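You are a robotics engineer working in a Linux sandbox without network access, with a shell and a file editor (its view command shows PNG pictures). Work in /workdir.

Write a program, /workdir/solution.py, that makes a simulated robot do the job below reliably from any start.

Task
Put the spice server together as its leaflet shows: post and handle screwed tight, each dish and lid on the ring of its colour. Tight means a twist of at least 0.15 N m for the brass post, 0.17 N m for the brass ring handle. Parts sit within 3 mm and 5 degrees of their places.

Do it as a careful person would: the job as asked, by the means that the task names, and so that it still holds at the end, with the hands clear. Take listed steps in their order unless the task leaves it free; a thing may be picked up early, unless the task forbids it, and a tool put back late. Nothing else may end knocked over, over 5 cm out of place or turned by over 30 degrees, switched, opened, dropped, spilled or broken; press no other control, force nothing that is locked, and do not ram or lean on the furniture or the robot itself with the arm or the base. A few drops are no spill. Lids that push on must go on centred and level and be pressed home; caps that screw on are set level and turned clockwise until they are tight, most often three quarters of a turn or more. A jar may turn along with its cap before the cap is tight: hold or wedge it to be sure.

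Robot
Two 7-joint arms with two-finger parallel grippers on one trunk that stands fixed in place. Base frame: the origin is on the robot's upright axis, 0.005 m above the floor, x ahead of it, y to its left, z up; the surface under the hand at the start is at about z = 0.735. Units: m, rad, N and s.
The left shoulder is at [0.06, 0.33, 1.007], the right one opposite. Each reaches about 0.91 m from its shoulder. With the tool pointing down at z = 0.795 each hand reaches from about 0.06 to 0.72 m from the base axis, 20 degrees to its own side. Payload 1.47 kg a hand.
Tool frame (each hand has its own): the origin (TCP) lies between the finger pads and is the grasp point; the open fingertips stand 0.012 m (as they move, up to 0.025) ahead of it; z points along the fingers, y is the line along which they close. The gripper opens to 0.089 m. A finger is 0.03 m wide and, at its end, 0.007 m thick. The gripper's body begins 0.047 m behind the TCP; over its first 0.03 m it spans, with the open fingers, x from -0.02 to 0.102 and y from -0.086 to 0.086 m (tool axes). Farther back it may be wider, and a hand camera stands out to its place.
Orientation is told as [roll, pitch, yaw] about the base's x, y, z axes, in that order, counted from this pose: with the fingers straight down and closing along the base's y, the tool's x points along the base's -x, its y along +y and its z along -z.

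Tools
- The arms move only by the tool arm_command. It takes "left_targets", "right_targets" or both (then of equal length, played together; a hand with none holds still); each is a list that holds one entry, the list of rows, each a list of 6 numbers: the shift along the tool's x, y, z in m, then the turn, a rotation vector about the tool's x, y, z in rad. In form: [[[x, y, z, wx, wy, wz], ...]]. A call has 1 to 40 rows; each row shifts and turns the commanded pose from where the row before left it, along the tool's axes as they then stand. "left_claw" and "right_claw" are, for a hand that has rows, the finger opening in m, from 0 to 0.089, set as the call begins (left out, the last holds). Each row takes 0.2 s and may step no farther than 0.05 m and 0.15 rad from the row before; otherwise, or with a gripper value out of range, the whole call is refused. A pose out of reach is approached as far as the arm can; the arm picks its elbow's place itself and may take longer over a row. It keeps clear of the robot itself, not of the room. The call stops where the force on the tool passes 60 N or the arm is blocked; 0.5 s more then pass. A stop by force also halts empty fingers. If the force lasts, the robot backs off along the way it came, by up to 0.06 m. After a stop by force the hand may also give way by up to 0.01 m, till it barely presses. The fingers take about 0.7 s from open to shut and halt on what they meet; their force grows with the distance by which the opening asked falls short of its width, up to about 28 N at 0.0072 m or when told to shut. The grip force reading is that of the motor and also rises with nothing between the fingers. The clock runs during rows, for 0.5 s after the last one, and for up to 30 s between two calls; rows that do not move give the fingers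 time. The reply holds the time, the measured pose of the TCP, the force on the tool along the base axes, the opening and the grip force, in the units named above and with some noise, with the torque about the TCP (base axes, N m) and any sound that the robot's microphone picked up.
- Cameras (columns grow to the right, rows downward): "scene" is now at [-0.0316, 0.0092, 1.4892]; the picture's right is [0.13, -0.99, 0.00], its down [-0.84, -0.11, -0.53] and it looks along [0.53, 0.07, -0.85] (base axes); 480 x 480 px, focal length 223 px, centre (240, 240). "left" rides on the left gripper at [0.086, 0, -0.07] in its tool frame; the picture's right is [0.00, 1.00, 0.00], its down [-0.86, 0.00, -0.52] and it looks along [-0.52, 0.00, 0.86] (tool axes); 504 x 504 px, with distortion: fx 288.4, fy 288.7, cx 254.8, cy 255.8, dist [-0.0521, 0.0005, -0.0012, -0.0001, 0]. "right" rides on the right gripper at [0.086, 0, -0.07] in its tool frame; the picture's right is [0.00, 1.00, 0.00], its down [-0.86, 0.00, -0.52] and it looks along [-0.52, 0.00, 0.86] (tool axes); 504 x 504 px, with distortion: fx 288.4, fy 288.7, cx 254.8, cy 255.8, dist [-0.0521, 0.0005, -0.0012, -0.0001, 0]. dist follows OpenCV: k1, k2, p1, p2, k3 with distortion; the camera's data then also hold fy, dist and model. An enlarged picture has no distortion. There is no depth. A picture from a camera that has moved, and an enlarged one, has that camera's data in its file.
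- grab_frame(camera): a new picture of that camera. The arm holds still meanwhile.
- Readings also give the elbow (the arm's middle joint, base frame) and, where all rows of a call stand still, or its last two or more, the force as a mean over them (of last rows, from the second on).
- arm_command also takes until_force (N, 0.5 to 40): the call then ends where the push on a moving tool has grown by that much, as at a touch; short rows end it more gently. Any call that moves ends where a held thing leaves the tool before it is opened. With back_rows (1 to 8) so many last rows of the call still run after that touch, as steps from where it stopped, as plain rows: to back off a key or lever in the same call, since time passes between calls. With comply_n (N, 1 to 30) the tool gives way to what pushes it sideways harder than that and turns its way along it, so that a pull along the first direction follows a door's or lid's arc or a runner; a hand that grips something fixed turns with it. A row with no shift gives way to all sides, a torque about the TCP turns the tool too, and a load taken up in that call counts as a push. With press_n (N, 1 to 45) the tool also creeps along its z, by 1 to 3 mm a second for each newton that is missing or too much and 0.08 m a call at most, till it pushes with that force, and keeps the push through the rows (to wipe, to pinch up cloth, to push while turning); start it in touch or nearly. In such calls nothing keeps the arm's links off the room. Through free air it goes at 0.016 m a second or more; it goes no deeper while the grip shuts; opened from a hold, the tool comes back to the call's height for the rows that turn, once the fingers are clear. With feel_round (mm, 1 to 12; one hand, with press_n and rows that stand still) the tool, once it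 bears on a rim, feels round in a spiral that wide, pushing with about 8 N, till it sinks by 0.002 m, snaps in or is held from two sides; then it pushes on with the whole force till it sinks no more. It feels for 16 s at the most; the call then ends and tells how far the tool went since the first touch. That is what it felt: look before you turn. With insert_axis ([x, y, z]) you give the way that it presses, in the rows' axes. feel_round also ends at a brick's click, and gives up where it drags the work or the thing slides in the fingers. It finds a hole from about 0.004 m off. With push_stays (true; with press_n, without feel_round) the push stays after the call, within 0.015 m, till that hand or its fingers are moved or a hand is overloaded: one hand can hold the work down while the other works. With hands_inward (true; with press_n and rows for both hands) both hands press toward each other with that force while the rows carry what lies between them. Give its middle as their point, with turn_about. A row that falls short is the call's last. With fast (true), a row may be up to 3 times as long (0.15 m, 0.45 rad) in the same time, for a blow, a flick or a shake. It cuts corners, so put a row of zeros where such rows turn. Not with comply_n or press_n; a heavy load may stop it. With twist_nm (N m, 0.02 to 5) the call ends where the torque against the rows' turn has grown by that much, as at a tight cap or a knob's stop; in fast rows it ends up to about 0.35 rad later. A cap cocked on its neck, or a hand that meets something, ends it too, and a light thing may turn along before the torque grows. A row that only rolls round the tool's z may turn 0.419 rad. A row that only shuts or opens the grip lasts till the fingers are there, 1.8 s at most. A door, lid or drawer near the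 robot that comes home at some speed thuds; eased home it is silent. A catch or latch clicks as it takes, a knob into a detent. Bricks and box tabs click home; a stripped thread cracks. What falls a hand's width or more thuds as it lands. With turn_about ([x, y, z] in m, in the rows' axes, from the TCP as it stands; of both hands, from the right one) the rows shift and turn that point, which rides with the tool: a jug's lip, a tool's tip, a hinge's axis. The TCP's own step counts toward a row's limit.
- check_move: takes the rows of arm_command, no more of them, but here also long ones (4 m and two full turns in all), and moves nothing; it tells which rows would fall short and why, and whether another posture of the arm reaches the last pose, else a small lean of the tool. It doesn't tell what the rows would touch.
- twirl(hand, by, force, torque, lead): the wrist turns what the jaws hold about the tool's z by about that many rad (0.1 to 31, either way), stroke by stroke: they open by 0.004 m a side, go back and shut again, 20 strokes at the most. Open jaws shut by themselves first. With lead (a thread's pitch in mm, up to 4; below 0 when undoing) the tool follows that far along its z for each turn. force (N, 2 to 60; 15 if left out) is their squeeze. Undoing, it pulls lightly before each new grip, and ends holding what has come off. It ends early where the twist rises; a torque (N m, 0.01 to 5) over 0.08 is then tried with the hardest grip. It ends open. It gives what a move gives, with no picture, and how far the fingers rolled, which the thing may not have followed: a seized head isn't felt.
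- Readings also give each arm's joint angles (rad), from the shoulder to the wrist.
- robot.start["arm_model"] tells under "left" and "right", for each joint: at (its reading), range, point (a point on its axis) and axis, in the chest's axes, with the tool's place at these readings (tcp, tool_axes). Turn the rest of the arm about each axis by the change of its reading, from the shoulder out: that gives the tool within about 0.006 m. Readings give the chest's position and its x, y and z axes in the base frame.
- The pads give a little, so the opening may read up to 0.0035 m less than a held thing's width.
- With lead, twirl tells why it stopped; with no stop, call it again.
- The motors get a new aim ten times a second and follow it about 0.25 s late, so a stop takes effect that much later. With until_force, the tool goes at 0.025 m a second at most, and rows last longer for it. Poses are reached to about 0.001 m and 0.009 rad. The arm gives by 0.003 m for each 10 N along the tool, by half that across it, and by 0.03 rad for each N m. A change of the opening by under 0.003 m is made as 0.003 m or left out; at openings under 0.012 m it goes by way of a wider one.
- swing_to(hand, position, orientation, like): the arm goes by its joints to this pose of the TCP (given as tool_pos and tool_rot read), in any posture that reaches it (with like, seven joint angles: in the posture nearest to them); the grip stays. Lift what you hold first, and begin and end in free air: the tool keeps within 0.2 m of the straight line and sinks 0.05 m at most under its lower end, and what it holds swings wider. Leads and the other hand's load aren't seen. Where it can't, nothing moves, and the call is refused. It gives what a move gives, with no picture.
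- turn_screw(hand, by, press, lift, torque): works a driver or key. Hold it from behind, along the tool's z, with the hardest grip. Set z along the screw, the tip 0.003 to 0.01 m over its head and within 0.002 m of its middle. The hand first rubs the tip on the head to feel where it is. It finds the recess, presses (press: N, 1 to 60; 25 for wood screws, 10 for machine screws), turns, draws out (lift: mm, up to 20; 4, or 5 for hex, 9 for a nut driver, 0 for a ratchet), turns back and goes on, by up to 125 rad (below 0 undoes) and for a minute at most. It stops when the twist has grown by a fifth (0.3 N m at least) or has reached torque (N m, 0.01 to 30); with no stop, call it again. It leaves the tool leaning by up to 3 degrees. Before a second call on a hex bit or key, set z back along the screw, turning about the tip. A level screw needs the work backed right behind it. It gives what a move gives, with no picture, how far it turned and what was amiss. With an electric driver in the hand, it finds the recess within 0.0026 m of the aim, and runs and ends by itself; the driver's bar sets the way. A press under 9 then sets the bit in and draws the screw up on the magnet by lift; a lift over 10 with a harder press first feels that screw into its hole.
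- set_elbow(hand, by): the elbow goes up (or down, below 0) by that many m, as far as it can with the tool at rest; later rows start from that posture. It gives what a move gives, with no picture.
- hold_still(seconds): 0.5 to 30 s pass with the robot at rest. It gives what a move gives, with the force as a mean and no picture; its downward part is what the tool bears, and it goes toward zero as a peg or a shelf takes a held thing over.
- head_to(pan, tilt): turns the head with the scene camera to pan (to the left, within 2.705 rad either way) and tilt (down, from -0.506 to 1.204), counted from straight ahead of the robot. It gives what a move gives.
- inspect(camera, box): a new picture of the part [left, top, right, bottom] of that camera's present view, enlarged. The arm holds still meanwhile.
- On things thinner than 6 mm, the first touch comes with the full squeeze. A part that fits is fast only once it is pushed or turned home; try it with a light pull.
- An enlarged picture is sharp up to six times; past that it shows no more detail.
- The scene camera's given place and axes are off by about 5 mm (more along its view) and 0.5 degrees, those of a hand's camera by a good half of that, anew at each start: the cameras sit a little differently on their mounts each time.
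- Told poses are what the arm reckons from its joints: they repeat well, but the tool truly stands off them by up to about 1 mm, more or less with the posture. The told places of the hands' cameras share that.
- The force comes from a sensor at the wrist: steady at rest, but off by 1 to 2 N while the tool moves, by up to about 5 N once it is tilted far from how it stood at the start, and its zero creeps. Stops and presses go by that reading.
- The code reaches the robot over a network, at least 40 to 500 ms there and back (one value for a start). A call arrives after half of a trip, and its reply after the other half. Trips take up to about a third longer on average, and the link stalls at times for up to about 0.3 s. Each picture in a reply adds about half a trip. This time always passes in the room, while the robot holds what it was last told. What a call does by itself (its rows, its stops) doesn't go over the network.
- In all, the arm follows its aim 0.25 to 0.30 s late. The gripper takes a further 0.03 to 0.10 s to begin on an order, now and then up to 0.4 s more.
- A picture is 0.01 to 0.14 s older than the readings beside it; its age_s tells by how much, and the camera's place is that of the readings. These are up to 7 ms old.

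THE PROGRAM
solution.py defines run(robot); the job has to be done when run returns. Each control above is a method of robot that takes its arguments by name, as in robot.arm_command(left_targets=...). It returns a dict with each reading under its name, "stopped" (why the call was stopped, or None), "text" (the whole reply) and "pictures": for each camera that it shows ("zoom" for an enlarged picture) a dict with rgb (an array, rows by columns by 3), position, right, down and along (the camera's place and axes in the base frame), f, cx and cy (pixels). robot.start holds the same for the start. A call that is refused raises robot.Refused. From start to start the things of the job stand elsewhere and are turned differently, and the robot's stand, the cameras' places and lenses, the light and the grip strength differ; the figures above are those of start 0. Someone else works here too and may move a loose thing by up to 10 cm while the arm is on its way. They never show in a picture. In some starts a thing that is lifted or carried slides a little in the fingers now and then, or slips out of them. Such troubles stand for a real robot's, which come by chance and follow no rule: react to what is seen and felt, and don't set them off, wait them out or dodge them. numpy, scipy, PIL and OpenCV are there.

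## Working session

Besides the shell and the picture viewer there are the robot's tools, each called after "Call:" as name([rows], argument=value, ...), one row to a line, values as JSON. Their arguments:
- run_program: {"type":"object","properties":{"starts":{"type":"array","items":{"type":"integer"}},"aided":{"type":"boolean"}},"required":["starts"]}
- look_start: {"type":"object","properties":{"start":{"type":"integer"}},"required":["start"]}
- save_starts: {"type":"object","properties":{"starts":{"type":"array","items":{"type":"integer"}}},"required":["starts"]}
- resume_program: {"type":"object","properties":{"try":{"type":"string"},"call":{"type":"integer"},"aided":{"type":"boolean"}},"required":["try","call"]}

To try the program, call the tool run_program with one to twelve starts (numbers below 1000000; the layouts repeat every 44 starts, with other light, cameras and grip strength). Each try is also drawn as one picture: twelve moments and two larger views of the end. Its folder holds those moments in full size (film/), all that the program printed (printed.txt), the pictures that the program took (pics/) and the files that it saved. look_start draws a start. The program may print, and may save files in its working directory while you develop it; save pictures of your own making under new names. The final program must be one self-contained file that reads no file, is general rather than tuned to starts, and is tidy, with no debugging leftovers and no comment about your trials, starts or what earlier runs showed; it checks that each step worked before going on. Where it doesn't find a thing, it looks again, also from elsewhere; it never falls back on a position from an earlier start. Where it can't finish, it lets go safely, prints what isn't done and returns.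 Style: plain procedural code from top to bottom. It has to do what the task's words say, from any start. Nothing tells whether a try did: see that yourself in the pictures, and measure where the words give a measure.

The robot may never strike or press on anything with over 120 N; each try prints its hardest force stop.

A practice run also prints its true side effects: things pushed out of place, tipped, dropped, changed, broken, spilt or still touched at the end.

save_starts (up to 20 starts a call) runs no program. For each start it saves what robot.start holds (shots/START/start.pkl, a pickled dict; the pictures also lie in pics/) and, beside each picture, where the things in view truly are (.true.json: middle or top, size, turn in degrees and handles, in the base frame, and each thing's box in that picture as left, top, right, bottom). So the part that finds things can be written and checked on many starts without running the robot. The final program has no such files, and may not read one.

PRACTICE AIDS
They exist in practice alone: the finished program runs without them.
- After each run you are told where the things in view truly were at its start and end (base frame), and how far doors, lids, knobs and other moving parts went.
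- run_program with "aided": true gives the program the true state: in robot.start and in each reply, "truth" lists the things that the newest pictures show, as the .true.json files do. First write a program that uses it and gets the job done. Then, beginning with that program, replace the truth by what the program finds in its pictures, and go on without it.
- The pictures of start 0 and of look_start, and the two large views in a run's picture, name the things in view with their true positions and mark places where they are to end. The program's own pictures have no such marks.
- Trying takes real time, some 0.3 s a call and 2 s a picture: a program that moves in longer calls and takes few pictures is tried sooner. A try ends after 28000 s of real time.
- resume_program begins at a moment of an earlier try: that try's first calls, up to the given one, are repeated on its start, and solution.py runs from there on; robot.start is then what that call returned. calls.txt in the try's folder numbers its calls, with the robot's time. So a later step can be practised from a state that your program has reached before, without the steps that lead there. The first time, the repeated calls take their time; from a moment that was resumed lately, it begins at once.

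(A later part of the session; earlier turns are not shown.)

Call:
run_program(starts=[3545,3523,4425,4403,4415,4407,4400,4443,4420,4429,4416,4402])

```text
start 3545: the program ran to its end; ended at 1253 s after 686 calls; force stops 0; side effects: none; picture: runs/046_start3545/film.png
truly, at the start (base frame, m): round cedar stand middle [0.581, 0.074, 0.777], turned -103.0 degrees; blue salt dish middle [0.584, 0.257, 0.776], turned -103.0 degrees; small blue cone lid middle [0.663, -0.108, 0.786], turned 84.0 degrees; green cumin dish middle [0.697, 0.286, 0.776], turned 64.0 degrees; small green cone lid middle [0.533, -0.152, 0.786], turned -20.0 degrees; yellow paprika dish middle [0.474, 0.365, 0.764], turned -167.0 degrees; small yellow cone lid middle [0.418, -0.05, 0.786], turned 147.0 degrees; brass post middle [0.471, 0.146, 0.773], turned -2.0 degrees; brass ring handle middle [0.366, -0.127, 0.759], turned -106.0 degrees; crank knob middle [0.57, -0.423, 0.764], turned -101.0 degrees; red napkin middle [0.729, -0.277, 0.773], its own corners [[0.794, -0.196, 0.75], [0.713, -0.244, 0.749], [0.694, -0.385, 0.749], [0.79, -0.248, 0.749]], 17% lying open; grey wooden board middle [0.539, 0.084, 0.755], turned -103.0 degrees; hopper cover middle [0.674, -0.439, 0.758], turned -101.0 degrees; mill drawer middle [0.553, -0.517, 0.766], turned -101.0 degrees
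truly, at the end (base frame, m): round cedar stand middle [0.58, 0.075, 0.777], turned -112.0 degrees; blue salt dish middle [0.627, 0.112, 0.795], turned -73.0 degrees; small blue cone lid middle [0.628, 0.112, 0.829], turned -21.0 degrees; green cumin dish middle [0.524, 0.098, 0.795], turned 34.0 degrees; small green cone lid middle [0.524, 0.098, 0.829], turned -49.0 degrees; yellow paprika dish middle [0.588, 0.015, 0.795], turned -107.0 degrees; small yellow cone lid middle [0.588, 0.014, 0.829], turned 102.0 degrees; brass post middle [0.58, 0.075, 0.833], turned 48.0 degrees; brass ring handle middle [0.58, 0.075, 0.899], turned 78.0 degrees
The spice server is put together.
real 2186 cpu 246 pics 246

start 3523: the program ran to its end; ended at 1290 s after 757 calls; force stops 0; side effects: none; picture: runs/046_start3523/film.png
truly, at the start (base frame, m): round cedar stand middle [0.7, 0.056, 0.769], turned -98.0 degrees; blue salt dish middle [0.539, 0.05, 0.768], turned -10.0 degrees; small blue cone lid middle [0.769, -0.144, 0.778], turned -172.0 degrees; green cumin dish middle [0.709, 0.306, 0.768], turned -76.0 degrees; small green cone lid middle [0.646, -0.11, 0.778], turned -3.0 degrees; yellow paprika dish middle [0.554, 0.276, 0.768], turned 108.0 degrees; small yellow cone lid middle [0.485, -0.129, 0.778], turned 142.0 degrees; brass post middle [0.64, 0.205, 0.766], turned 45.0 degrees; brass ring handle middle [0.501, 0.158, 0.761], turned -78.0 degrees
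truly, at the end (base frame, m): round cedar stand middle [0.698, 0.056, 0.769], turned -108.0 degrees; blue salt dish middle [0.743, 0.097, 0.787], turned 161.0 degrees; small blue cone lid middle [0.742, 0.097, 0.821], turned 121.0 degrees; green cumin dish middle [0.641, 0.074, 0.787], turned -136.0 degrees; small green cone lid middle [0.641, 0.074, 0.821], turned 15.0 degrees; yellow paprika dish middle [0.711, -0.001, 0.787], turned 109.0 degrees; small yellow cone lid middle [0.711, -0.001, 0.821], turned -9.0 degrees; brass post middle [0.698, 0.056, 0.824], turned 155.0 degrees; brass ring handle middle [0.698, 0.056, 0.89], turned 158.0 degrees
The spice server is put together.
real 2169 cpu 189 pics 231

start 4425: the program ran to its end; ended at 1110 s after 690 calls; force stops 0; side effects: none; picture: runs/046_start4425/film.png
truly, at the start (base frame, m): round cedar stand middle [0.581, 0.074, 0.777], turned -103.0 degrees; blue salt dish middle [0.584, 0.257, 0.776], turned -103.0 degrees; small blue cone lid middle [0.663, -0.108, 0.786], turned 84.0 degrees; green cumin dish middle [0.697, 0.286, 0.776], turned 64.0 degrees; small green cone lid middle [0.533, -0.152, 0.786], turned -20.0 degrees; yellow paprika dish middle [0.474, 0.365, 0.764], turned -167.0 degrees; small yellow cone lid middle [0.418, -0.05, 0.786], turned 147.0 degrees; brass post middle [0.471, 0.146, 0.773], turned -2.0 degrees; brass ring handle middle [0.368, -0.127, 0.76], turned -110.0 degrees; grey wooden board middle [0.539, 0.084, 0.755], turned -103.0 degrees; crank knob middle [0.57, -0.423, 0.764], turned -101.0 degrees; mill drawer middle [0.553, -0.517, 0.766], turned -101.0 degrees; red napkin middle [0.729, -0.277, 0.773], its own corners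 [[0.794, -0.196, 0.75], [0.713, -0.244, 0.749], [0.694, -0.385, 0.749], [0.79, -0.248, 0.749]], 17% lying open
truly, at the end (base frame, m): round cedar stand middle [0.586, 0.076, 0.777], turned -120.0 degrees; blue salt dish middle [0.639, 0.107, 0.795], turned -72.0 degrees; small blue cone lid middle [0.639, 0.107, 0.829], turned -4.0 degrees; green cumin dish middle [0.534, 0.107, 0.795], turned 64.0 degrees; small green cone lid middle [0.533, 0.107, 0.829], turned -3.0 degrees; yellow paprika dish middle [0.586, 0.016, 0.795], turned 103.0 degrees; small yellow cone lid middle [0.585, 0.016, 0.829], turned -154.0 degrees; brass post middle [0.586, 0.076, 0.833], turned 39.0 degrees; brass ring handle middle [0.586, 0.076, 0.899], turned 24.0 degrees
The spice server is put together.
real 2129 cpu 245 pics 246

start 4403: the program ran to its end; ended at 1132 s after 767 calls; force stops 0; side effects: none; picture: runs/046_start4403/film.png
truly, at the start (base frame, m): round cedar stand middle [0.7, 0.056, 0.769], turned -98.0 degrees; blue salt dish middle [0.539, 0.05, 0.768], turned -10.0 degrees; small blue cone lid middle [0.769, -0.144, 0.778], turned -172.0 degrees; green cumin dish middle [0.709, 0.306, 0.768], turned -76.0 degrees; small green cone lid middle [0.646, -0.11, 0.778], turned -3.0 degrees; yellow paprika dish middle [0.554, 0.276, 0.768], turned 108.0 degrees; small yellow cone lid middle [0.485, -0.129, 0.778], turned 142.0 degrees; brass post middle [0.637, 0.207, 0.765], turned 129.0 degrees; brass ring handle middle [0.501, 0.158, 0.761], turned -78.0 degrees; grey wooden board middle [0.653, 0.063, 0.747], turned -98.0 degrees
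truly, at the end (base frame, m): round cedar stand middle [0.698, 0.058, 0.769], turned -108.0 degrees; blue salt dish middle [0.743, 0.098, 0.787], turned 170.0 degrees; small blue cone lid middle [0.743, 0.098, 0.821], turned 127.0 degrees; green cumin dish middle [0.642, 0.077, 0.787], turned -136.0 degrees; small green cone lid middle [0.642, 0.076, 0.821], turned 13.0 degrees; yellow paprika dish middle [0.71, 0.0, 0.787], turned 108.0 degrees; small yellow cone lid middle [0.71, -0.001, 0.821], turned -8.0 degrees; brass post middle [0.698, 0.058, 0.824], turned 140.0 degrees; brass ring handle middle [0.698, 0.058, 0.89], turned -40.0 degrees
The spice server is put together.
real 2004 cpu 196 pics 240

start 4415: the program ran to its end; ended at 1051 s after 649 calls; force stops 0; side effects: none; picture: runs/046_start4415/film.png
truly, at the start (base frame, m): round cedar stand middle [0.535, 0.127, 0.768], turned 93.0 degrees; blue salt dish middle [0.464, 0.328, 0.767], turned -77.0 degrees; small blue cone lid middle [0.706, -0.02, 0.778], turned 79.0 degrees; green cumin dish middle [0.535, 0.418, 0.761], turned 155.0 degrees; small green cone lid middle [0.375, 0.088, 0.778], turned -150.0 degrees; yellow paprika dish middle [0.617, 0.447, 0.754], turned 21.0 degrees; small yellow cone lid middle [0.607, -0.05, 0.778], turned -97.0 degrees; brass post middle [0.337, 0.256, 0.761], turned -94.0 degrees; brass ring handle middle [0.483, -0.116, 0.746], turned -118.0 degrees; grey wooden board middle [0.501, 0.153, 0.745], turned -77.0 degrees; spice server leaflet middle [0.854, 0.276, 0.871], turned -76.0 degrees
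truly, at the end (base frame, m): round cedar stand middle [0.535, 0.128, 0.768], turned 90.0 degrees; blue salt dish middle [0.502, 0.072, 0.788], turned -171.0 degrees; small blue cone lid middle [0.502, 0.071, 0.825], turned 95.0 degrees; green cumin dish middle [0.6, 0.128, 0.788], turned -151.0 degrees; small green cone lid middle [0.6, 0.128, 0.825], turned 172.0 degrees; yellow paprika dish middle [0.503, 0.185, 0.788], turned -25.0 degrees; small yellow cone lid middle [0.502, 0.185, 0.825], turned -82.0 degrees; brass post middle [0.535, 0.128, 0.829], turned -100.0 degrees; brass ring handle middle [0.535, 0.128, 0.9], turned 25.0 degrees; grey wooden board middle [0.501, 0.153, 0.745], turned -77.0 degrees
The spice server is put together.
real 1831 cpu 205 pics 237

start 4407: the program ran to its end; ended at 1159 s after 703 calls; force stops 0; side effects: none; picture: runs/046_start4407/film.png
truly, at the start (base frame, m): round cedar stand middle [0.606, 0.078, 0.777], turned 41.0 degrees; blue salt dish middle [0.518, 0.332, 0.776], turned -63.0 degrees; small blue cone lid middle [0.712, -0.145, 0.787], turned 16.0 degrees; green cumin dish middle [0.694, 0.284, 0.771], turned -78.0 degrees; small green cone lid middle [0.556, -0.171, 0.787], turned 14.0 degrees; yellow paprika dish middle [0.384, 0.266, 0.776], turned -20.0 degrees; small yellow cone lid middle [0.449, -0.076, 0.787], turned -155.0 degrees; brass post middle [0.459, -0.151, 0.773], turned -92.0 degrees; brass ring handle middle [0.359, 0.159, 0.762], turned -60.0 degrees; grey wooden board middle [0.544, 0.084, 0.754], turned -78.0 degrees
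truly, at the end (base frame, m): round cedar stand middle [0.606, 0.08, 0.777], turned 41.0 degrees; blue salt dish middle [0.543, 0.069, 0.796], turned 132.0 degrees; small blue cone lid middle [0.543, 0.069, 0.833], turned 46.0 degrees; green cumin dish middle [0.647, 0.033, 0.796], turned -155.0 degrees; small green cone lid middle [0.646, 0.033, 0.833], turned 75.0 degrees; yellow paprika dish middle [0.627, 0.141, 0.796], turned 25.0 degrees; small yellow cone lid middle [0.626, 0.141, 0.833], turned -125.0 degrees; brass post middle [0.606, 0.08, 0.837], turned -15.0 degrees; brass ring handle middle [0.606, 0.08, 0.906], turned -35.0 degrees
The spice server is put together.
real 2174 cpu 281 pics 252

start 4400: the program ran to its end; ended at 1078 s after 686 calls; force stops 0; side effects: none; picture: runs/046_start4400/film.png
truly, at the start (base frame, m): round cedar stand middle [0.528, 0.043, 0.765], turned -99.0 degrees; blue salt dish middle [0.509, 0.277, 0.763], turned 26.0 degrees; small blue cone lid middle [0.62, -0.16, 0.775], turned -164.0 degrees; green cumin dish middle [0.597, 0.214, 0.763], turned -57.0 degrees; small green cone lid middle [0.447, -0.18, 0.775], turned 95.0 degrees; yellow paprika dish middle [0.373, 0.148, 0.763], turned 136.0 degrees; small yellow cone lid middle [0.313, -0.145, 0.775], turned 108.0 degrees; brass post middle [0.542, -0.098, 0.761], turned 173.0 degrees; brass ring handle middle [0.659, 0.08, 0.75], turned -100.0 degrees; grey wooden board middle [0.483, 0.049, 0.741], turned -99.0 degrees; spice server leaflet middle [0.815, 0.045, 0.867], turned -98.0 degrees; crank knob middle [0.548, -0.456, 0.751], turned -99.0 degrees; red napkin middle [0.7, -0.302, 0.759], its own corners [[0.76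, -0.218, 0.736], [0.682, -0.27, 0.735], [0.669, -0.412, 0.735], [0.759, -0.271, 0.735]], 17% lying open
truly, at the end (base frame, m): round cedar stand middle [0.529, 0.044, 0.765], turned -100.0 degrees; blue salt dish middle [0.574, 0.096, 0.785], turned 27.0 degrees; small blue cone lid middle [0.575, 0.096, 0.825], turned 61.0 degrees; green cumin dish middle [0.461, 0.056, 0.785], turned -98.0 degrees; small green cone lid middle [0.461, 0.056, 0.825], turned 111.0 degrees; yellow paprika dish middle [0.552, -0.021, 0.785], turned 105.0 degrees; small yellow cone lid middle [0.552, -0.021, 0.825], turned 34.0 degrees; brass post middle [0.529, 0.044, 0.829], turned 117.0 degrees; brass ring handle middle [0.529, 0.044, 0.904], turned -40.0 degrees
Looking again: a swing ended early: stopped (left hand): the held thing left the tool; the commanded pose is n
The spice server is put together.
real 2105 cpu 243 pics 258

start 4443: the program ran to its end; ended at 1066 s after 667 calls; force stops 0; side effects: none; picture: runs/046_start4443/film.png
truly, at the start (base frame, m): round cedar stand middle [0.675, 0.126, 0.77], turned -85.0 degrees; blue salt dish middle [0.755, 0.425, 0.764], turned 118.0 degrees; small blue cone lid middle [0.769, -0.03, 0.78], turned -37.0 degrees; green cumin dish middle [0.763, 0.302, 0.769], turned 44.0 degrees; small green cone lid middle [0.676, -0.128, 0.78], turned -50.0 degrees; yellow paprika dish middle [0.622, 0.308, 0.769], turned 161.0 degrees; small yellow cone lid middle [0.55, -0.062, 0.78], turned -86.0 degrees; brass post middle [0.533, 0.131, 0.766], turned 1.0 degrees; brass ring handle middle [0.643, -0.013, 0.761], turned 91.0 degrees; grey wooden board middle [0.63, 0.122, 0.747], turned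 -85.0 degrees
truly, at the end (base frame, m): round cedar stand middle [0.675, 0.124, 0.77], turned -86.0 degrees; blue salt dish middle [0.703, 0.182, 0.789], turned -65.0 degrees; small blue cone lid middle [0.704, 0.183, 0.827], turned -110.0 degrees; green cumin dish middle [0.61, 0.119, 0.789], turned 29.0 degrees; small green cone lid middle [0.609, 0.12, 0.827], turned -20.0 degrees; yellow paprika dish middle [0.711, 0.071, 0.789], turned 41.0 degrees; small yellow cone lid middle [0.711, 0.07, 0.827], turned 79.0 degrees; brass post middle [0.675, 0.124, 0.831], turned -60.0 degrees; brass ring handle middle [0.675, 0.124, 0.901], turned 73.0 degrees
The spice server is put together.
real 1781 cpu 194 pics 237

start 4420: the program ran to its end; ended at 522 s after 356 calls; force stops 0; side effects: none; picture: runs/046_start4420/film.png
truly, at the start (base frame, m): round cedar stand middle [0.695, 0.118, 0.772], turned 175.0 degrees; blue salt dish middle [0.632, 0.337, 0.771], turned -24.0 degrees; small blue cone lid middle [0.758, -0.113, 0.783], turned 136.0 degrees; green cumin dish middle [0.786, 0.347, 0.758], turned -78.0 degrees; small green cone lid middle [0.57, -0.125, 0.783], turned -153.0 degrees; yellow paprika dish middle [0.531, 0.078, 0.771], turned 34.0 degrees; small yellow cone lid middle [0.523, -0.042, 0.783], turned -174.0 degrees; brass post middle [0.701, 0.291, 0.769], turned 27.0 degrees; brass ring handle middle [0.45, 0.063, 0.761], turned -111.0 degrees; grey wooden board middle [0.6, 0.104, 0.748], turned -88.0 degrees
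truly, at the end (base frame, m): round cedar stand middle [0.695, 0.117, 0.772], turned 175.0 degrees; blue salt dish middle [0.632, 0.337, 0.771], turned -24.0 degrees; small blue cone lid middle [0.758, -0.113, 0.783], turned 136.0 degrees; green cumin dish middle [0.786, 0.347, 0.758], turned -78.0 degrees; small green cone lid middle [0.57, -0.124, 0.783], turned -153.0 degrees; yellow paprika dish middle [0.531, 0.078, 0.771], turned 34.0 degrees; small yellow cone lid middle [0.523, -0.042, 0.783], turned -174.0 degrees; brass post middle [0.695, 0.117, 0.834], turned -96.0 degrees; brass ring handle middle [0.5, 0.174, 0.763], turned -1.0 degrees
Looking again: the handle can't be set down from this grip.
Looking again: the handle can't be set down from this grip.
Looking again: the handle can't be set down from this grip.
Looking again: the handle can't be set down from this grip.
Looking again: the handle can't be set down from this grip.
Looking again: the handle can't be set down from this grip.
Looking again: the handle can't be set down from this grip.
Looking again: the handle can't be set down from this grip.
Looking again: the handle can't be set down from this grip.
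Looking again: the handle can't be set down from this grip.
Looking again: the handle can't be set down from this grip.
Looking again: the handle can't be set down from this grip.
While letting go: the handle can't be set down from this grip.
Not done: handle, yellow dish, green dish, blue dish, yellow lid, green lid, blue lid
real 1060 cpu 136 pics 187

start 4429: the program ran to its end; ended at 1103 s after 663 calls; force stops 0; side effects: none; picture: runs/046_start4429/film.png
truly, at the start (base frame, m): round cedar stand middle [0.46, 0.174, 0.762], turned -174.0 degrees; blue salt dish middle [0.304, 0.332, 0.761], turned 33.0 degrees; small blue cone lid middle [0.551, -0.066, 0.76], turned -122.0 degrees; green cumin dish middle [0.532, 0.366, 0.761], turned -113.0 degrees; small green cone lid middle [0.444, -0.039, 0.772], turned 72.0 degrees; yellow paprika dish middle [0.571, 0.465, 0.748], turned -87.0 degrees; small yellow cone lid middle [0.311, -0.033, 0.772], turned 145.0 degrees; brass post middle [0.304, 0.441, 0.745], turned 90.0 degrees; brass ring handle middle [0.247, 0.095, 0.74], turned -6.0 degrees; grey wooden board middle [0.414, 0.192, 0.738], turned -85.0 degrees; crank knob middle [0.584, -0.283, 0.748], turned -86.0 degrees; red napkin middle [0.698, -0.1, 0.757], its own corners [[0.739, -0.004, 0.733], [0.674, -0.072, 0.732], [0.693, -0.213, 0.732], [0.749, -0.056, 0.732]], 17% lying open; hopper cover middle [0.689, -0.271, 0.741], turned -86.0 degrees; mill drawer middle [0.593, -0.378, 0.75], turned -86.0 degrees
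truly, at the end (base frame, m): round cedar stand middle [0.459, 0.174, 0.762], turned -175.0 degrees; blue salt dish middle [0.519, 0.146, 0.782], turned 3.0 degrees; small blue cone lid middle [0.518, 0.147, 0.819], turned 133.0 degrees; green cumin dish middle [0.454, 0.239, 0.782], turned -128.0 degrees; small green cone lid middle [0.454, 0.239, 0.819], turned 102.0 degrees; yellow paprika dish middle [0.406, 0.136, 0.782], turned -116.0 degrees; small yellow cone lid middle [0.406, 0.135, 0.819], turned 147.0 degrees; brass post middle [0.459, 0.174, 0.823], turned -84.0 degrees; brass ring handle middle [0.459, 0.174, 0.895], turned -51.0 degrees; grey wooden board middle [0.414, 0.192, 0.738], turned -85.0 degrees
The spice server is put together.
real 2127 cpu 295 pics 246

start 4416: the program ran to its end; ended at 1355 s after 731 calls; force stops 0; side effects: none; picture: runs/046_start4416/film.png
truly, at the start (base frame, m): round cedar stand middle [0.604, 0.139, 0.761], turned 88.0 degrees; blue salt dish middle [0.467, 0.355, 0.76], turned -170.0 degrees; small blue cone lid middle [0.655, -0.043, 0.772], turned -95.0 degrees; green cumin dish middle [0.626, 0.303, 0.76], turned 81.0 degrees; small green cone lid middle [0.547, -0.065, 0.772], turned -74.0 degrees; yellow paprika dish middle [0.458, 0.24, 0.76], turned -97.0 degrees; small yellow cone lid middle [0.744, -0.098, 0.766], turned -94.0 degrees; brass post middle [0.456, -0.018, 0.757], turned 65.0 degrees; brass ring handle middle [0.738, 0.078, 0.746], turned -77.0 degrees; grey wooden board middle [0.574, 0.143, 0.737], turned -95.0 degrees; spice server leaflet middle [0.898, 0.16, 0.864], turned -97.0 degrees; crank knob middle [0.671, -0.365, 0.749], turned -94.0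 degrees
truly, at the end (base frame, m): round cedar stand middle [0.608, 0.136, 0.761], turned 87.0 degrees; blue salt dish middle [0.571, 0.079, 0.781], turned 99.0 degrees; small blue cone lid middle [0.57, 0.079, 0.82], turned -96.0 degrees; green cumin dish middle [0.676, 0.132, 0.781], turned 81.0 degrees; small green cone lid middle [0.676, 0.132, 0.82], turned -74.0 degrees; yellow paprika dish middle [0.577, 0.196, 0.781], turned -96.0 degrees; small yellow cone lid middle [0.577, 0.196, 0.82], turned -62.0 degrees; brass post middle [0.608, 0.136, 0.824], turned 147.0 degrees; brass ring handle middle [0.608, 0.136, 0.899], turned -29.0 degrees
Looking again: the handle can't be set down from this grip.
Looking again: the handle can't be set down from this grip.
The spice server is put together.
real 2485 cpu 420 pics 277

start 4402: the program ran to its end; ended at 1020 s after 612 calls; force stops 0; side effects: none; picture: runs/046_start4402/film.png
truly, at the start (base frame, m): round cedar stand middle [0.519, 0.092, 0.762], turned -80.0 degrees; blue salt dish middle [0.446, 0.287, 0.761], turned -80.0 degrees; small blue cone lid middle [0.645, -0.098, 0.772], turned -44.0 degrees; green cumin dish middle [0.59, 0.262, 0.761], turned -31.0 degrees; small green cone lid middle [0.348, 0.15, 0.772], turned 78.0 degrees; yellow paprika dish middle [0.576, 0.356, 0.761], turned 150.0 degrees; small yellow cone lid middle [0.443, -0.164, 0.772], turned 78.0 degrees; brass post middle [0.357, 0.274, 0.758], turned 54.0 degrees; brass ring handle middle [0.368, -0.048, 0.753], turned -60.0 degrees; grey wooden board middle [0.476, 0.085, 0.739], turned -80.0 degrees; crank knob middle [0.7, -0.343, 0.751], turned -79.0 degrees; spice server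 leaflet middle [0.786, 0.209, 0.866], turned -81.0 degrees; red napkin middle [0.789, -0.147, 0.758], its own corners [[0.817, -0.047, 0.735], [0.761, -0.122, 0.734], [0.799, -0.26, 0.734], [0.834, -0.097, 0.734]], 17% lying open
truly, at the end (base frame, m): round cedar stand middle [0.52, 0.089, 0.762], turned -88.0 degrees; blue salt dish middle [0.55, 0.145, 0.781], turned -125.0 degrees; small blue cone lid middle [0.551, 0.145, 0.817], turned 136.0 degrees; green cumin dish middle [0.457, 0.086, 0.781], turned -151.0 degrees; small green cone lid middle [0.456, 0.086, 0.817], turned 123.0 degrees; yellow paprika dish middle [0.555, 0.035, 0.781], turned 90.0 degrees; small yellow cone lid middle [0.555, 0.035, 0.817], turned 122.0 degrees; brass post middle [0.52, 0.089, 0.821], turned -165.0 degrees; brass ring handle middle [0.52, 0.089, 0.89], turned 113.0 degrees
The spice server is put together.
real 1876 cpu 228 pics 225
```

```bash
cd /workdir; cp dev/final_v2.py solution.py; cut -c1-200 runs/046_start4420/log.txt | sed -n 1,200p | grep -v "^ *stroke" | tail -n 60; echo ------; grep -n "handle\|Looking" runs/046_start4416/log.txt | cut -c1-200 | head -50
```

```text
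     turn 4.71 {'twist_nm': 0.07} stopped in row 5 (left hand): the torque grew by the amount asked; the commanded pose is now the measured one [-0.01 -0.02 -0.06] [1.8 0.3 0.3] 0.0263 [694.8 116.9 87
    turned -0.42 0.444 0.07
     turn -0.52 {} None [0.02 0.05 0.01] [0.3 0.  0.1] 0.0468 [694.6 116.9 879.1] 2.299 [-1.3 -0.2 11.6]
     turn 0.6 {'twist_nm': 0.22} stopped in row 23 (left hand): the torque grew by the amount asked; the commanded pose is now the measured one [-0.02  0.    0.04] [1.3 0.2 0.4] 0.026 [695.  116.1 880
     turn 0.01 {} None [ 0.   -0.02  0.  ] [ 0.9  0.1 -0.2] 0.026 [695.  116.1 880.4] 1.991 [-1.7 -0.5 11.8]
     turn 0.01 {} None [0.   0.04 0.23] [ 1.5 -0.1  0. ] 0.026 [695.  116.2 880.4] 1.988 [-1.9 -0.6 11.9]
    turned -1.92 0.334 0.22
    refit post 0.89 0.88 0.95 3.0 [ 0.4  0.9 -0.8] 0.7 66
   screwed [-0.1  0.   0.1]
survey 360.0 ss:0.00 bd:0.52 bl:0.65 gd:0.49 gl:0.65 yd:0.57 yl:0.72 hh:0.57 pp:[-0.1  0.   0.1]0.0
handle 360.0
  plan handle None inf None None
  plan handle left 2.83 -104.0 (25, 39)
    refit handle 0.99 0.98 0.98 1.0 [-0.5 -0.7 -0.8] 1.0 76
    refit handle 0.99 0.98 0.98 1.0 [-0.  0. -0.] 0.0 76
    refit handle 0.97 0.95 0.97 1.0 [-0.4  0.4 -1.2] 0.2 77
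    refit handle 0.99 0.97 0.98 2.0 [-0.1  0.  -0. ] 0.1 77
   down False [-0.1  0.5 -0.6] False [0.  0.3 0.1] 0.9
    refit handle 0.81 0.81 1.0 0.37 [ 9.7 -5.  14. ] 15.6 78
Looking again: the handle can't be set down from this grip.
REFUSED left [ 0.64  0.22  0.02  2.15 -0.27  0.73  0.48] [-0.19 -0.89 -0.    2.4   0.3   1.45  2.1 ]
GLIDE [4.03023847e-10] 0.2490689804311201 0.014424586670380801 0.07555888573190525
GLIDED [[-0.    0.01 -0.   -0.01  0.01  0.   -0.01]]
survey 400.8 ss:0.00 bd:0.53 bl:0.55 gd:0.50 gl:0.55 yd:0.57 yl:0.72 pp:[-0.1  0.   0.1]0.0
handle 400.8
Looking again: the handle can't be set down from this grip.
survey 411.6 ss:0.00 bd:0.53 bl:0.56 gd:0.49 gl:0.57 yd:0.57 yl:0.68 pp:[-0.1  0.   0.1]0.0
handle 411.6
Looking again: the handle can't be set down from this grip.
survey 420.7 ss:0.00 bd:0.53 bl:0.55 gd:0.49 gl:0.56 yd:0.57 yl:0.71 pp:[-0.1  0.   0.1]0.0
handle 420.7
Looking again: the handle can't be set down from this grip.
survey 430.1 ss:0.00 bd:0.53 bl:0.55 gd:0.50 gl:0.58 yd:0.57 yl:0.71 pp:[-0.1  0.   0.1]0.0
handle 430.1
Looking again: the handle can't be set down from this grip.
survey 439.8 ss:0.00 bd:0.53 bl:0.55 gd:0.50 gl:0.58 yd:0.57 yl:0.70 pp:[-0.1  0.   0.1]0.0
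handle 439.8
Looking again: the handle can't be set down from this grip.
survey 447.0 ss:0.00 bd:0.53 bl:0.55 gd:0.49 gl:0.57 yd:0.58 yl:0.70 pp:[-0.1  0.   0.1]0.0
handle 447.0
Looking again: the handle can't be set down from this grip.
survey 453.6 ss:0.00 bd:0.53 bl:0.55 gd:0.49 gl:0.57 yd:0.57 yl:0.71 pp:[-0.1  0.   0.1]0.0
handle 453.6
Looking again: the handle can't be set down from this grip.
survey 462.0 ss:0.00 bd:0.53 bl:0.56 gd:0.49 gl:0.57 yd:0.57 yl:0.70 pp:[-0.1  0.   0.1]0.0
handle 462.0
Looking again: the handle can't be set down from this grip.
survey 470.6 ss:0.00 bd:0.53 bl:0.55 gd:0.49 gl:0.56 yd:0.57 yl:0.71 pp:[-0.1  0.   0.1]0.0
handle 470.6
Looking again: the handle can't be set down from this grip.
survey 479.9 ss:0.00 bd:0.53 bl:0.55 gd:0.49 gl:0.58 yd:0.58 yl:0.71 pp:[-0.1  0.   0.1]0.0
handle 479.9
Looking again: the handle can't be set down from this grip.
survey 487.0 ss:0.00 bd:0.53 bl:0.54 gd:0.50 gl:0.56 yd:0.58 yl:0.70 pp:[-0.1  0.   0.1]0.0
handle 487.0
Looking again: the handle can't be set down from this grip.
survey 495.8 ss:0.00 bd:0.53 bl:0.55 gd:0.49 gl:0.57 yd:0.58 yl:0.70 pp:[-0.1  0.   0.1]0.0
While letting go: the handle can't be set down from this grip.
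Not done: handle, yellow dish, green dish, blue dish, yellow lid, green lid, blue lid
real 1060 cpu 136 pics 187
------
7:    closer handle [739.  76. 745.] 86 0.58 0.65 0.95 0.89 0.86 2.9 True 22
8:    closer handle [739.  76. 745.] 86 0.59 0.66 0.96 0.9 0.86 2.9 True 22
65:handle 371.2
66:  plan handle right 4.23 -39.0 (25, 39)
67:  plan handle None 1.23 None None
68:    refit handle 0.99 0.98 0.96 1.0 [-0.5  1.9 -0.6] 1.2 70
69:    refit handle 0.99 0.98 0.96 1.0 [ 0. -0. -0.] 0.2 70
70:    refit handle 1.0 0.95 0.96 1.0 [-0.1  0.1 -0.8] 0.9 71
71:    refit handle 0.99 0.97 0.96 2.0 [ 0.  -0.   0.1] 0.1 71
73:    refit handle 0.99 0.96 0.98 0.39 [-1.1 -2.   0.8] 1.8 72
74:Looking again: the handle can't be set down from this grip.
76:handle 420.0
77:Looking again: the handle can't be set down from this grip.
79:handle 438.9
80:    closer handle [452.   1. 752.] 104 0.37 0.41 0.8 0.79 0.71 5.41 True 103
81:    closer handle [452.   1. 752.] 104 0.37 0.41 0.8 0.79 0.71 5.41 True 103
82:    closer handle [573. 196. 776.] 101 0.28 0.28 0.38 0.34 0.9 6.44 True 103
83:    closer handle [574. 198. 774.] 112 0.29 0.27 0.38 0.35 0.87 5.47 True 103
84:    closer handle [452.   1. 752.] 104 0.41 0.41 0.8 0.79 0.71 5.41 True 103
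85:    closer handle [452.   1. 752.] 104 0.41 0.41 0.8 0.78 0.7 5.41 True 103
86:    closer handle [452.   1. 752.] 104 0.42 0.41 0.8 0.79 0.71 5.41 True 103
87:    closer handle [452.   1. 752.] 104 0.42 0.41 0.8 0.79 0.71 5.41 True 103
88:    closer handle [576. 199. 776.] 110 0.28 0.28 0.38 0.36 0.87 5.64 True 103
89:    closer handle [576. 195. 776.] 108 0.27 0.3 0.39 0.35 0.9 5.91 True 103
91:handle 507.9
92:  plan handle right 4.34 -78.0 (40, 54)
93:  plan handle None 1.34 None None
94:    refit handle 0.98 0.99 0.94 1.0 [-0.4  0.1 -0.5] 0.6 110
95:    refit handle 0.98 0.98 0.94 1.0 [-0.  0.  0.] 0.0 110
96:    refit handle 0.97 0.95 0.96 1.0 [0.  0.  0.1] 0.5 111
97:    refit handle 0.98 0.97 0.94 2.0 [-0.  -0.  -0.2] 0.2 111
99:    refit handle 0.96 0.93 0.96 0.87 [ 0.1  0.4 -0.2] 0.6 112
102:    refit handle 0.86 0.85 0.87 1.97 [ 0.1 -1.3 -0.1] 0.1 115
106:    refit handle 0.87 0.85 0.89 1.94 [-0.3 -0.3  0.2] 0.2 118
111:    refit handle 0.91 0.87 0.91 1.97 [-0.1 -0.1 -0.3] 0.4 121
115:    refit handle 0.9 0.87 0.9 1.99 [ 0.1 -0.2  0.3] 0.2 124
120:    refit handle 0.88 0.84 0.89 1.93 [ 0.4 -0.1 -0.3] 0.5 127
123:    refit handle 0.97 0.95 0.96 1.0 [-0.1  1.   1. ] 0.6 128
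135:    refit handle 0.88 0.86 0.9 3.0 [-0.6 -0.7 -0.7] 0.5 131
139:    refit handle 0.96 0.97 0.96 1.0 [0.6 1.  0.7] 0.5 132
157:    refit handle 0.88 0.84 0.9 3.0 [-0.5 -0.9 -1.3] 0.8 135
```

```bash
cd /workdir && cat dev/show.py dev/why.py; python3 dev/show.py 046_start4420 3 330 76 77 78; cp /tmp/m.png /tmp/m1.png; python3 dev/show.py 046_start4416 3 330 70 71 72; python3 -c "
import cv2,numpy as np
cv2.imwrite('/tmp/m.png',np.vstack([cv2.imread('/tmp/m1.png'),cv2.imread('/tmp/m.png')]))"; cat src/i_look.py
```

```text
exec(open('/workdir/dev/lib.py').read())
# usage: show.py run cols size id...   (overlay uses the state logged at the next picture group if id ends with +)
load(sys.argv[1]); ims=[]
for a in sys.argv[4:]:
    i=int(a.rstrip('+r')); v=state(i)
    ps=list(parts.values())+[part_in(h) for h in held]
    if a.endswith('r'): v['range'][:]=10; ims.append(overlay(v,[],2)); continue
    ps=[p for p in ps if border(v,middle_of(p))>-.1]
    im=overlay(v,[],2)
    for p in ps:
        e,_=edges_in_view(p,v,1.6,[o for o in ps if o is not p])
        for u,o in zip(e['pixel'],e['outer']): cv2.circle(im,tuple((((u+.5)*2-.5)*16).astype(int).tolist()),20,(255,0,255) if o else (0,255,255),-1,cv2.LINE_AA,4)
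    cv2.putText(im,f"{i} {v['camera']}",(10,40),0,1.3,(255,255,255),3); ims.append(im)
mont(ims,'/tmp/m.png',int(sys.argv[2]),int(sys.argv[3]))
def why(name):
    print(name, 'tilt',round(np.degrees(tilt_of(parts[name])),1),'low',round(1e3*(outside_of(parts[name])[:,2].min()-world['level']),1),np.round(parts[name]['p'],3),'stand',np.round(parts['stand']['p'],3),'mm',world['mm'])
    for (height,width,sides,price),hand in product(WAISTS[parts[name]['kind']],HANDS):
        grips,hov,costs=grips_on(hand,name,height,width,sides,0.014); out=[]
        for k in range(len(costs)):
            g=some_of(grips,k); c=g['p']+g['R'][:,2]*height*world['mm']
            out.append(f"{np.degrees(np.arctan2(g['R'][0,2],-g['R'][2,2])):.0f}({c[0]*1e3:.0f},{(fingertip(g['shut'])-c[2])*1e3:.0f}):{costs[k]:.1f}+{plan_placing(hand,g,parts[name]['R'],[(seat_of(name)[0],0,0)])[1].min():.1f}")
        print(' ',height,hand,*out)
# ---------------------------------------------------------------- looking

def halves():
    """The middles of the work place's left and right halves."""
    board = world.get('board', dict(p=TABLE_MIDDLE, R=np.eye(3)))
    return [board['p'] + board['R'] @ [0.02, side * 0.17, 0] for side in (1, -1)]


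def near_views(robot):
    """Pictures of the table from nearer by and from other sides. Something is amiss, so the hands stay high."""
    views, surveyed = [], world['surveyed']
    world['surveyed'] = False
    for hand, half in zip(HANDS, halves()):
        for shift in (-0.1, 0.12) * (hand not in held):
            target = half + [shift, 0, 0]
            q, _, cost = viewpoints(hand, target, 0.24)
            if len(q):
                travel(robot, hand, q[np.argmin(cost + chance.random(len(q)))])
                settle(robot)
                views.append(look(robot, hand, target, 0.3))
        park(robot, hand)
    world['surveyed'] = surveyed
    return views


def riders(stand):
    """The mounted parts, as they stand with the stand at this pose."""
    moved = {}
    for name, part in parts.items():
        if name in mounted:
            turn = stand['R'] @ parts['stand']['R'].T
            moved[name] = dict(part, p=stand['p'] + turn @ (part['p'] - parts['stand']['p']), R=turn @ part['R'])
    return moved


def move_stand(stand):
    parts.update(riders(stand), stand=stand)


def fit_stand(views, reach, calibrate):
    """Fits the stand where it was, else where it shows best."""
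    found = dict(score=0.0)
    if 'stand' in parts:
        found = fit(parts['stand'], views, reach, riders(parts['stand']).values(), True, calibrate)
    if found['score'] > 0.5:
        return found
    guess = guess_stand(views)
    return max(found, fit(guess, views, 0.015, riders(guess).values(), True, calibrate), key=lambda one: one['score'])


def locate_stand(robot, views, reach, calibrate=False):
    """Finds the stand in these views, or with more of them from elsewhere; what is built on it goes along."""
    found = fit_stand(views, reach, calibrate)
    if found['score'] < 0.35:
        found = fit_stand(views + near_views(robot), reach, calibrate)
    if found['score'] < 0.35:
        raise Trouble('the stand is not to be seen')
    move_stand(found)
    if calibrate:
        world['level'] = found['p'][2]


def close_views(robot, hand):
    """Pictures of the stand from two directions, each also with the hand rolled half round."""
    views, before = [], np.zeros(3)
    target = middle_of(parts['stand'])
    for distance in (0.23, 0.13):
        q, R, cost = viewpoints(hand, target, distance)
        rolled = q.copy()
        rolled[:, 6] -= np.pi * np.sign(q[:, 6])
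        order = np.argsort(cost + 3 * R[:, :, 2] @ before + 0.5 * abs(abs(q[:, 6]) - np.pi / 2))
        for k in order:
            if abs(rolled[k, 6]) < 2.7 and leg_clearance(hand, q[k], rolled[k]).min() > 0.025:
                for posture in sorted((q[k], rolled[k]), key=lambda posture: abs(posture - joints_of(hand))[6]):
                    travel(robot, hand, posture)
                    settle(robot)
                    views.append(look(robot, hand, target, 0.135))
                before = R[k, :, 2]
                break
    return views


def get_bearings(robot):
    """Finds the stand, and measures on it the set's size and how the cameras sit on their mounts."""
    world['mm'] = 0.001
    park_both(robot)
    settle(robot)
    wide = [look(robot, camera, TABLE_MIDDLE + [0.07, 0, 0], 0.4) for camera in CAMERAS]
    locate_stand(robot, wide, 0.015, calibrate=True)
    balance_colours(wide)
    measure_board(wide)
    measure_leaflet(wide)
    views = list(wide)
    for hand in HANDS:
        views += close_views(robot, hand)
        park(robot, hand)
    locate_stand(robot, views, 0.012, calibrate=True)
    measure_board(wide)
    measure_leaflet(wide)
    world['calibrated'] = True


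def stand_views(robot):
    return [look(robot, camera, middle_of(parts['stand']) + 0.04 * UP, 0.15) for camera in CAMERAS]


def survey(robot, doubted=None):
    """Draws both arms back and finds every part anew; one that is missing or doubted is looked for from nearer by."""
    park_both(robot)
    settle(robot)
    views = [look(robot, camera, half, 0.28) for camera in CAMERAS for half in halves()]
    locate_stand(robot, views, 0.006)
    if mounted:
        views += stand_views(robot)
    fixed = tight + [base_of(name) for name in ORDER if name in parts and base_of(name) in mounted
                     and length(parts[name]['p'] - seat_of(name)[0]) < 0.02]
    names = [name for name in ORDER if name not in fixed + names_held()]
    find_parts(robot, names, views)
    if doubted in names and not in_place(doubted):
        parts.pop(doubted, None)
    if any(name not in parts or parts[name]['sure'] < 0.7 * SURE for name in names):
        find_parts(robot, names, views + near_views(robot))
    measure_board(views[:2 * len(CAMERAS)])
    world['surveyed'] = True
    mounted[:] = [name for name in ORDER if name in fixed or in_place(name)]


def seat_of(name):
    """Where a part's foot belongs, and how far above that it first meets its seat."""
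    colour, _, kind = name.rpartition(' ')
    seat, entry = SEATS[kind]
    return to_world(parts['stand'], RING_PLACES.get(colour, 0) + seat * UP), (entry - seat) * world['mm']


def base_of(name):
    """The part that this one goes on."""
    return 'post' if name == 'handle' else name.replace('lid', 'dish') if 'lid' in name else 'stand'


def in_place(name):
    """Whether a part sits in its seat; one with a thread may still stand high."""
    if name not in parts:
        return False
    seat, entry = seat_of(name)
    off = parts[name]['p'] - seat
    highest = entry - 0.001 if name in THREADS else 0.002
    return length(off[:2]) < 0.0027 and -0.003 < off[2] < highest and tilt_of(parts[name]) < np.radians(4)


def refit(name, part, views, reach, standing=False, before=()):
    found = fit_nearby(part, views, reach, others_of(name, part) + list(before), standing)
    print('    refit', name, *np.round([found[k] for k in ('score', 'match', 'coat', 'seen')], 2), np.round(1e3 * (found['p'] - part['p']), 1), round(np.degrees(length(vector_of(found['R'] @ part['R'].T))), 1), views[-1]['id'])
    if not looks_right(found):
        raise Trouble(f'the {name} is not where it was')
    return found
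```

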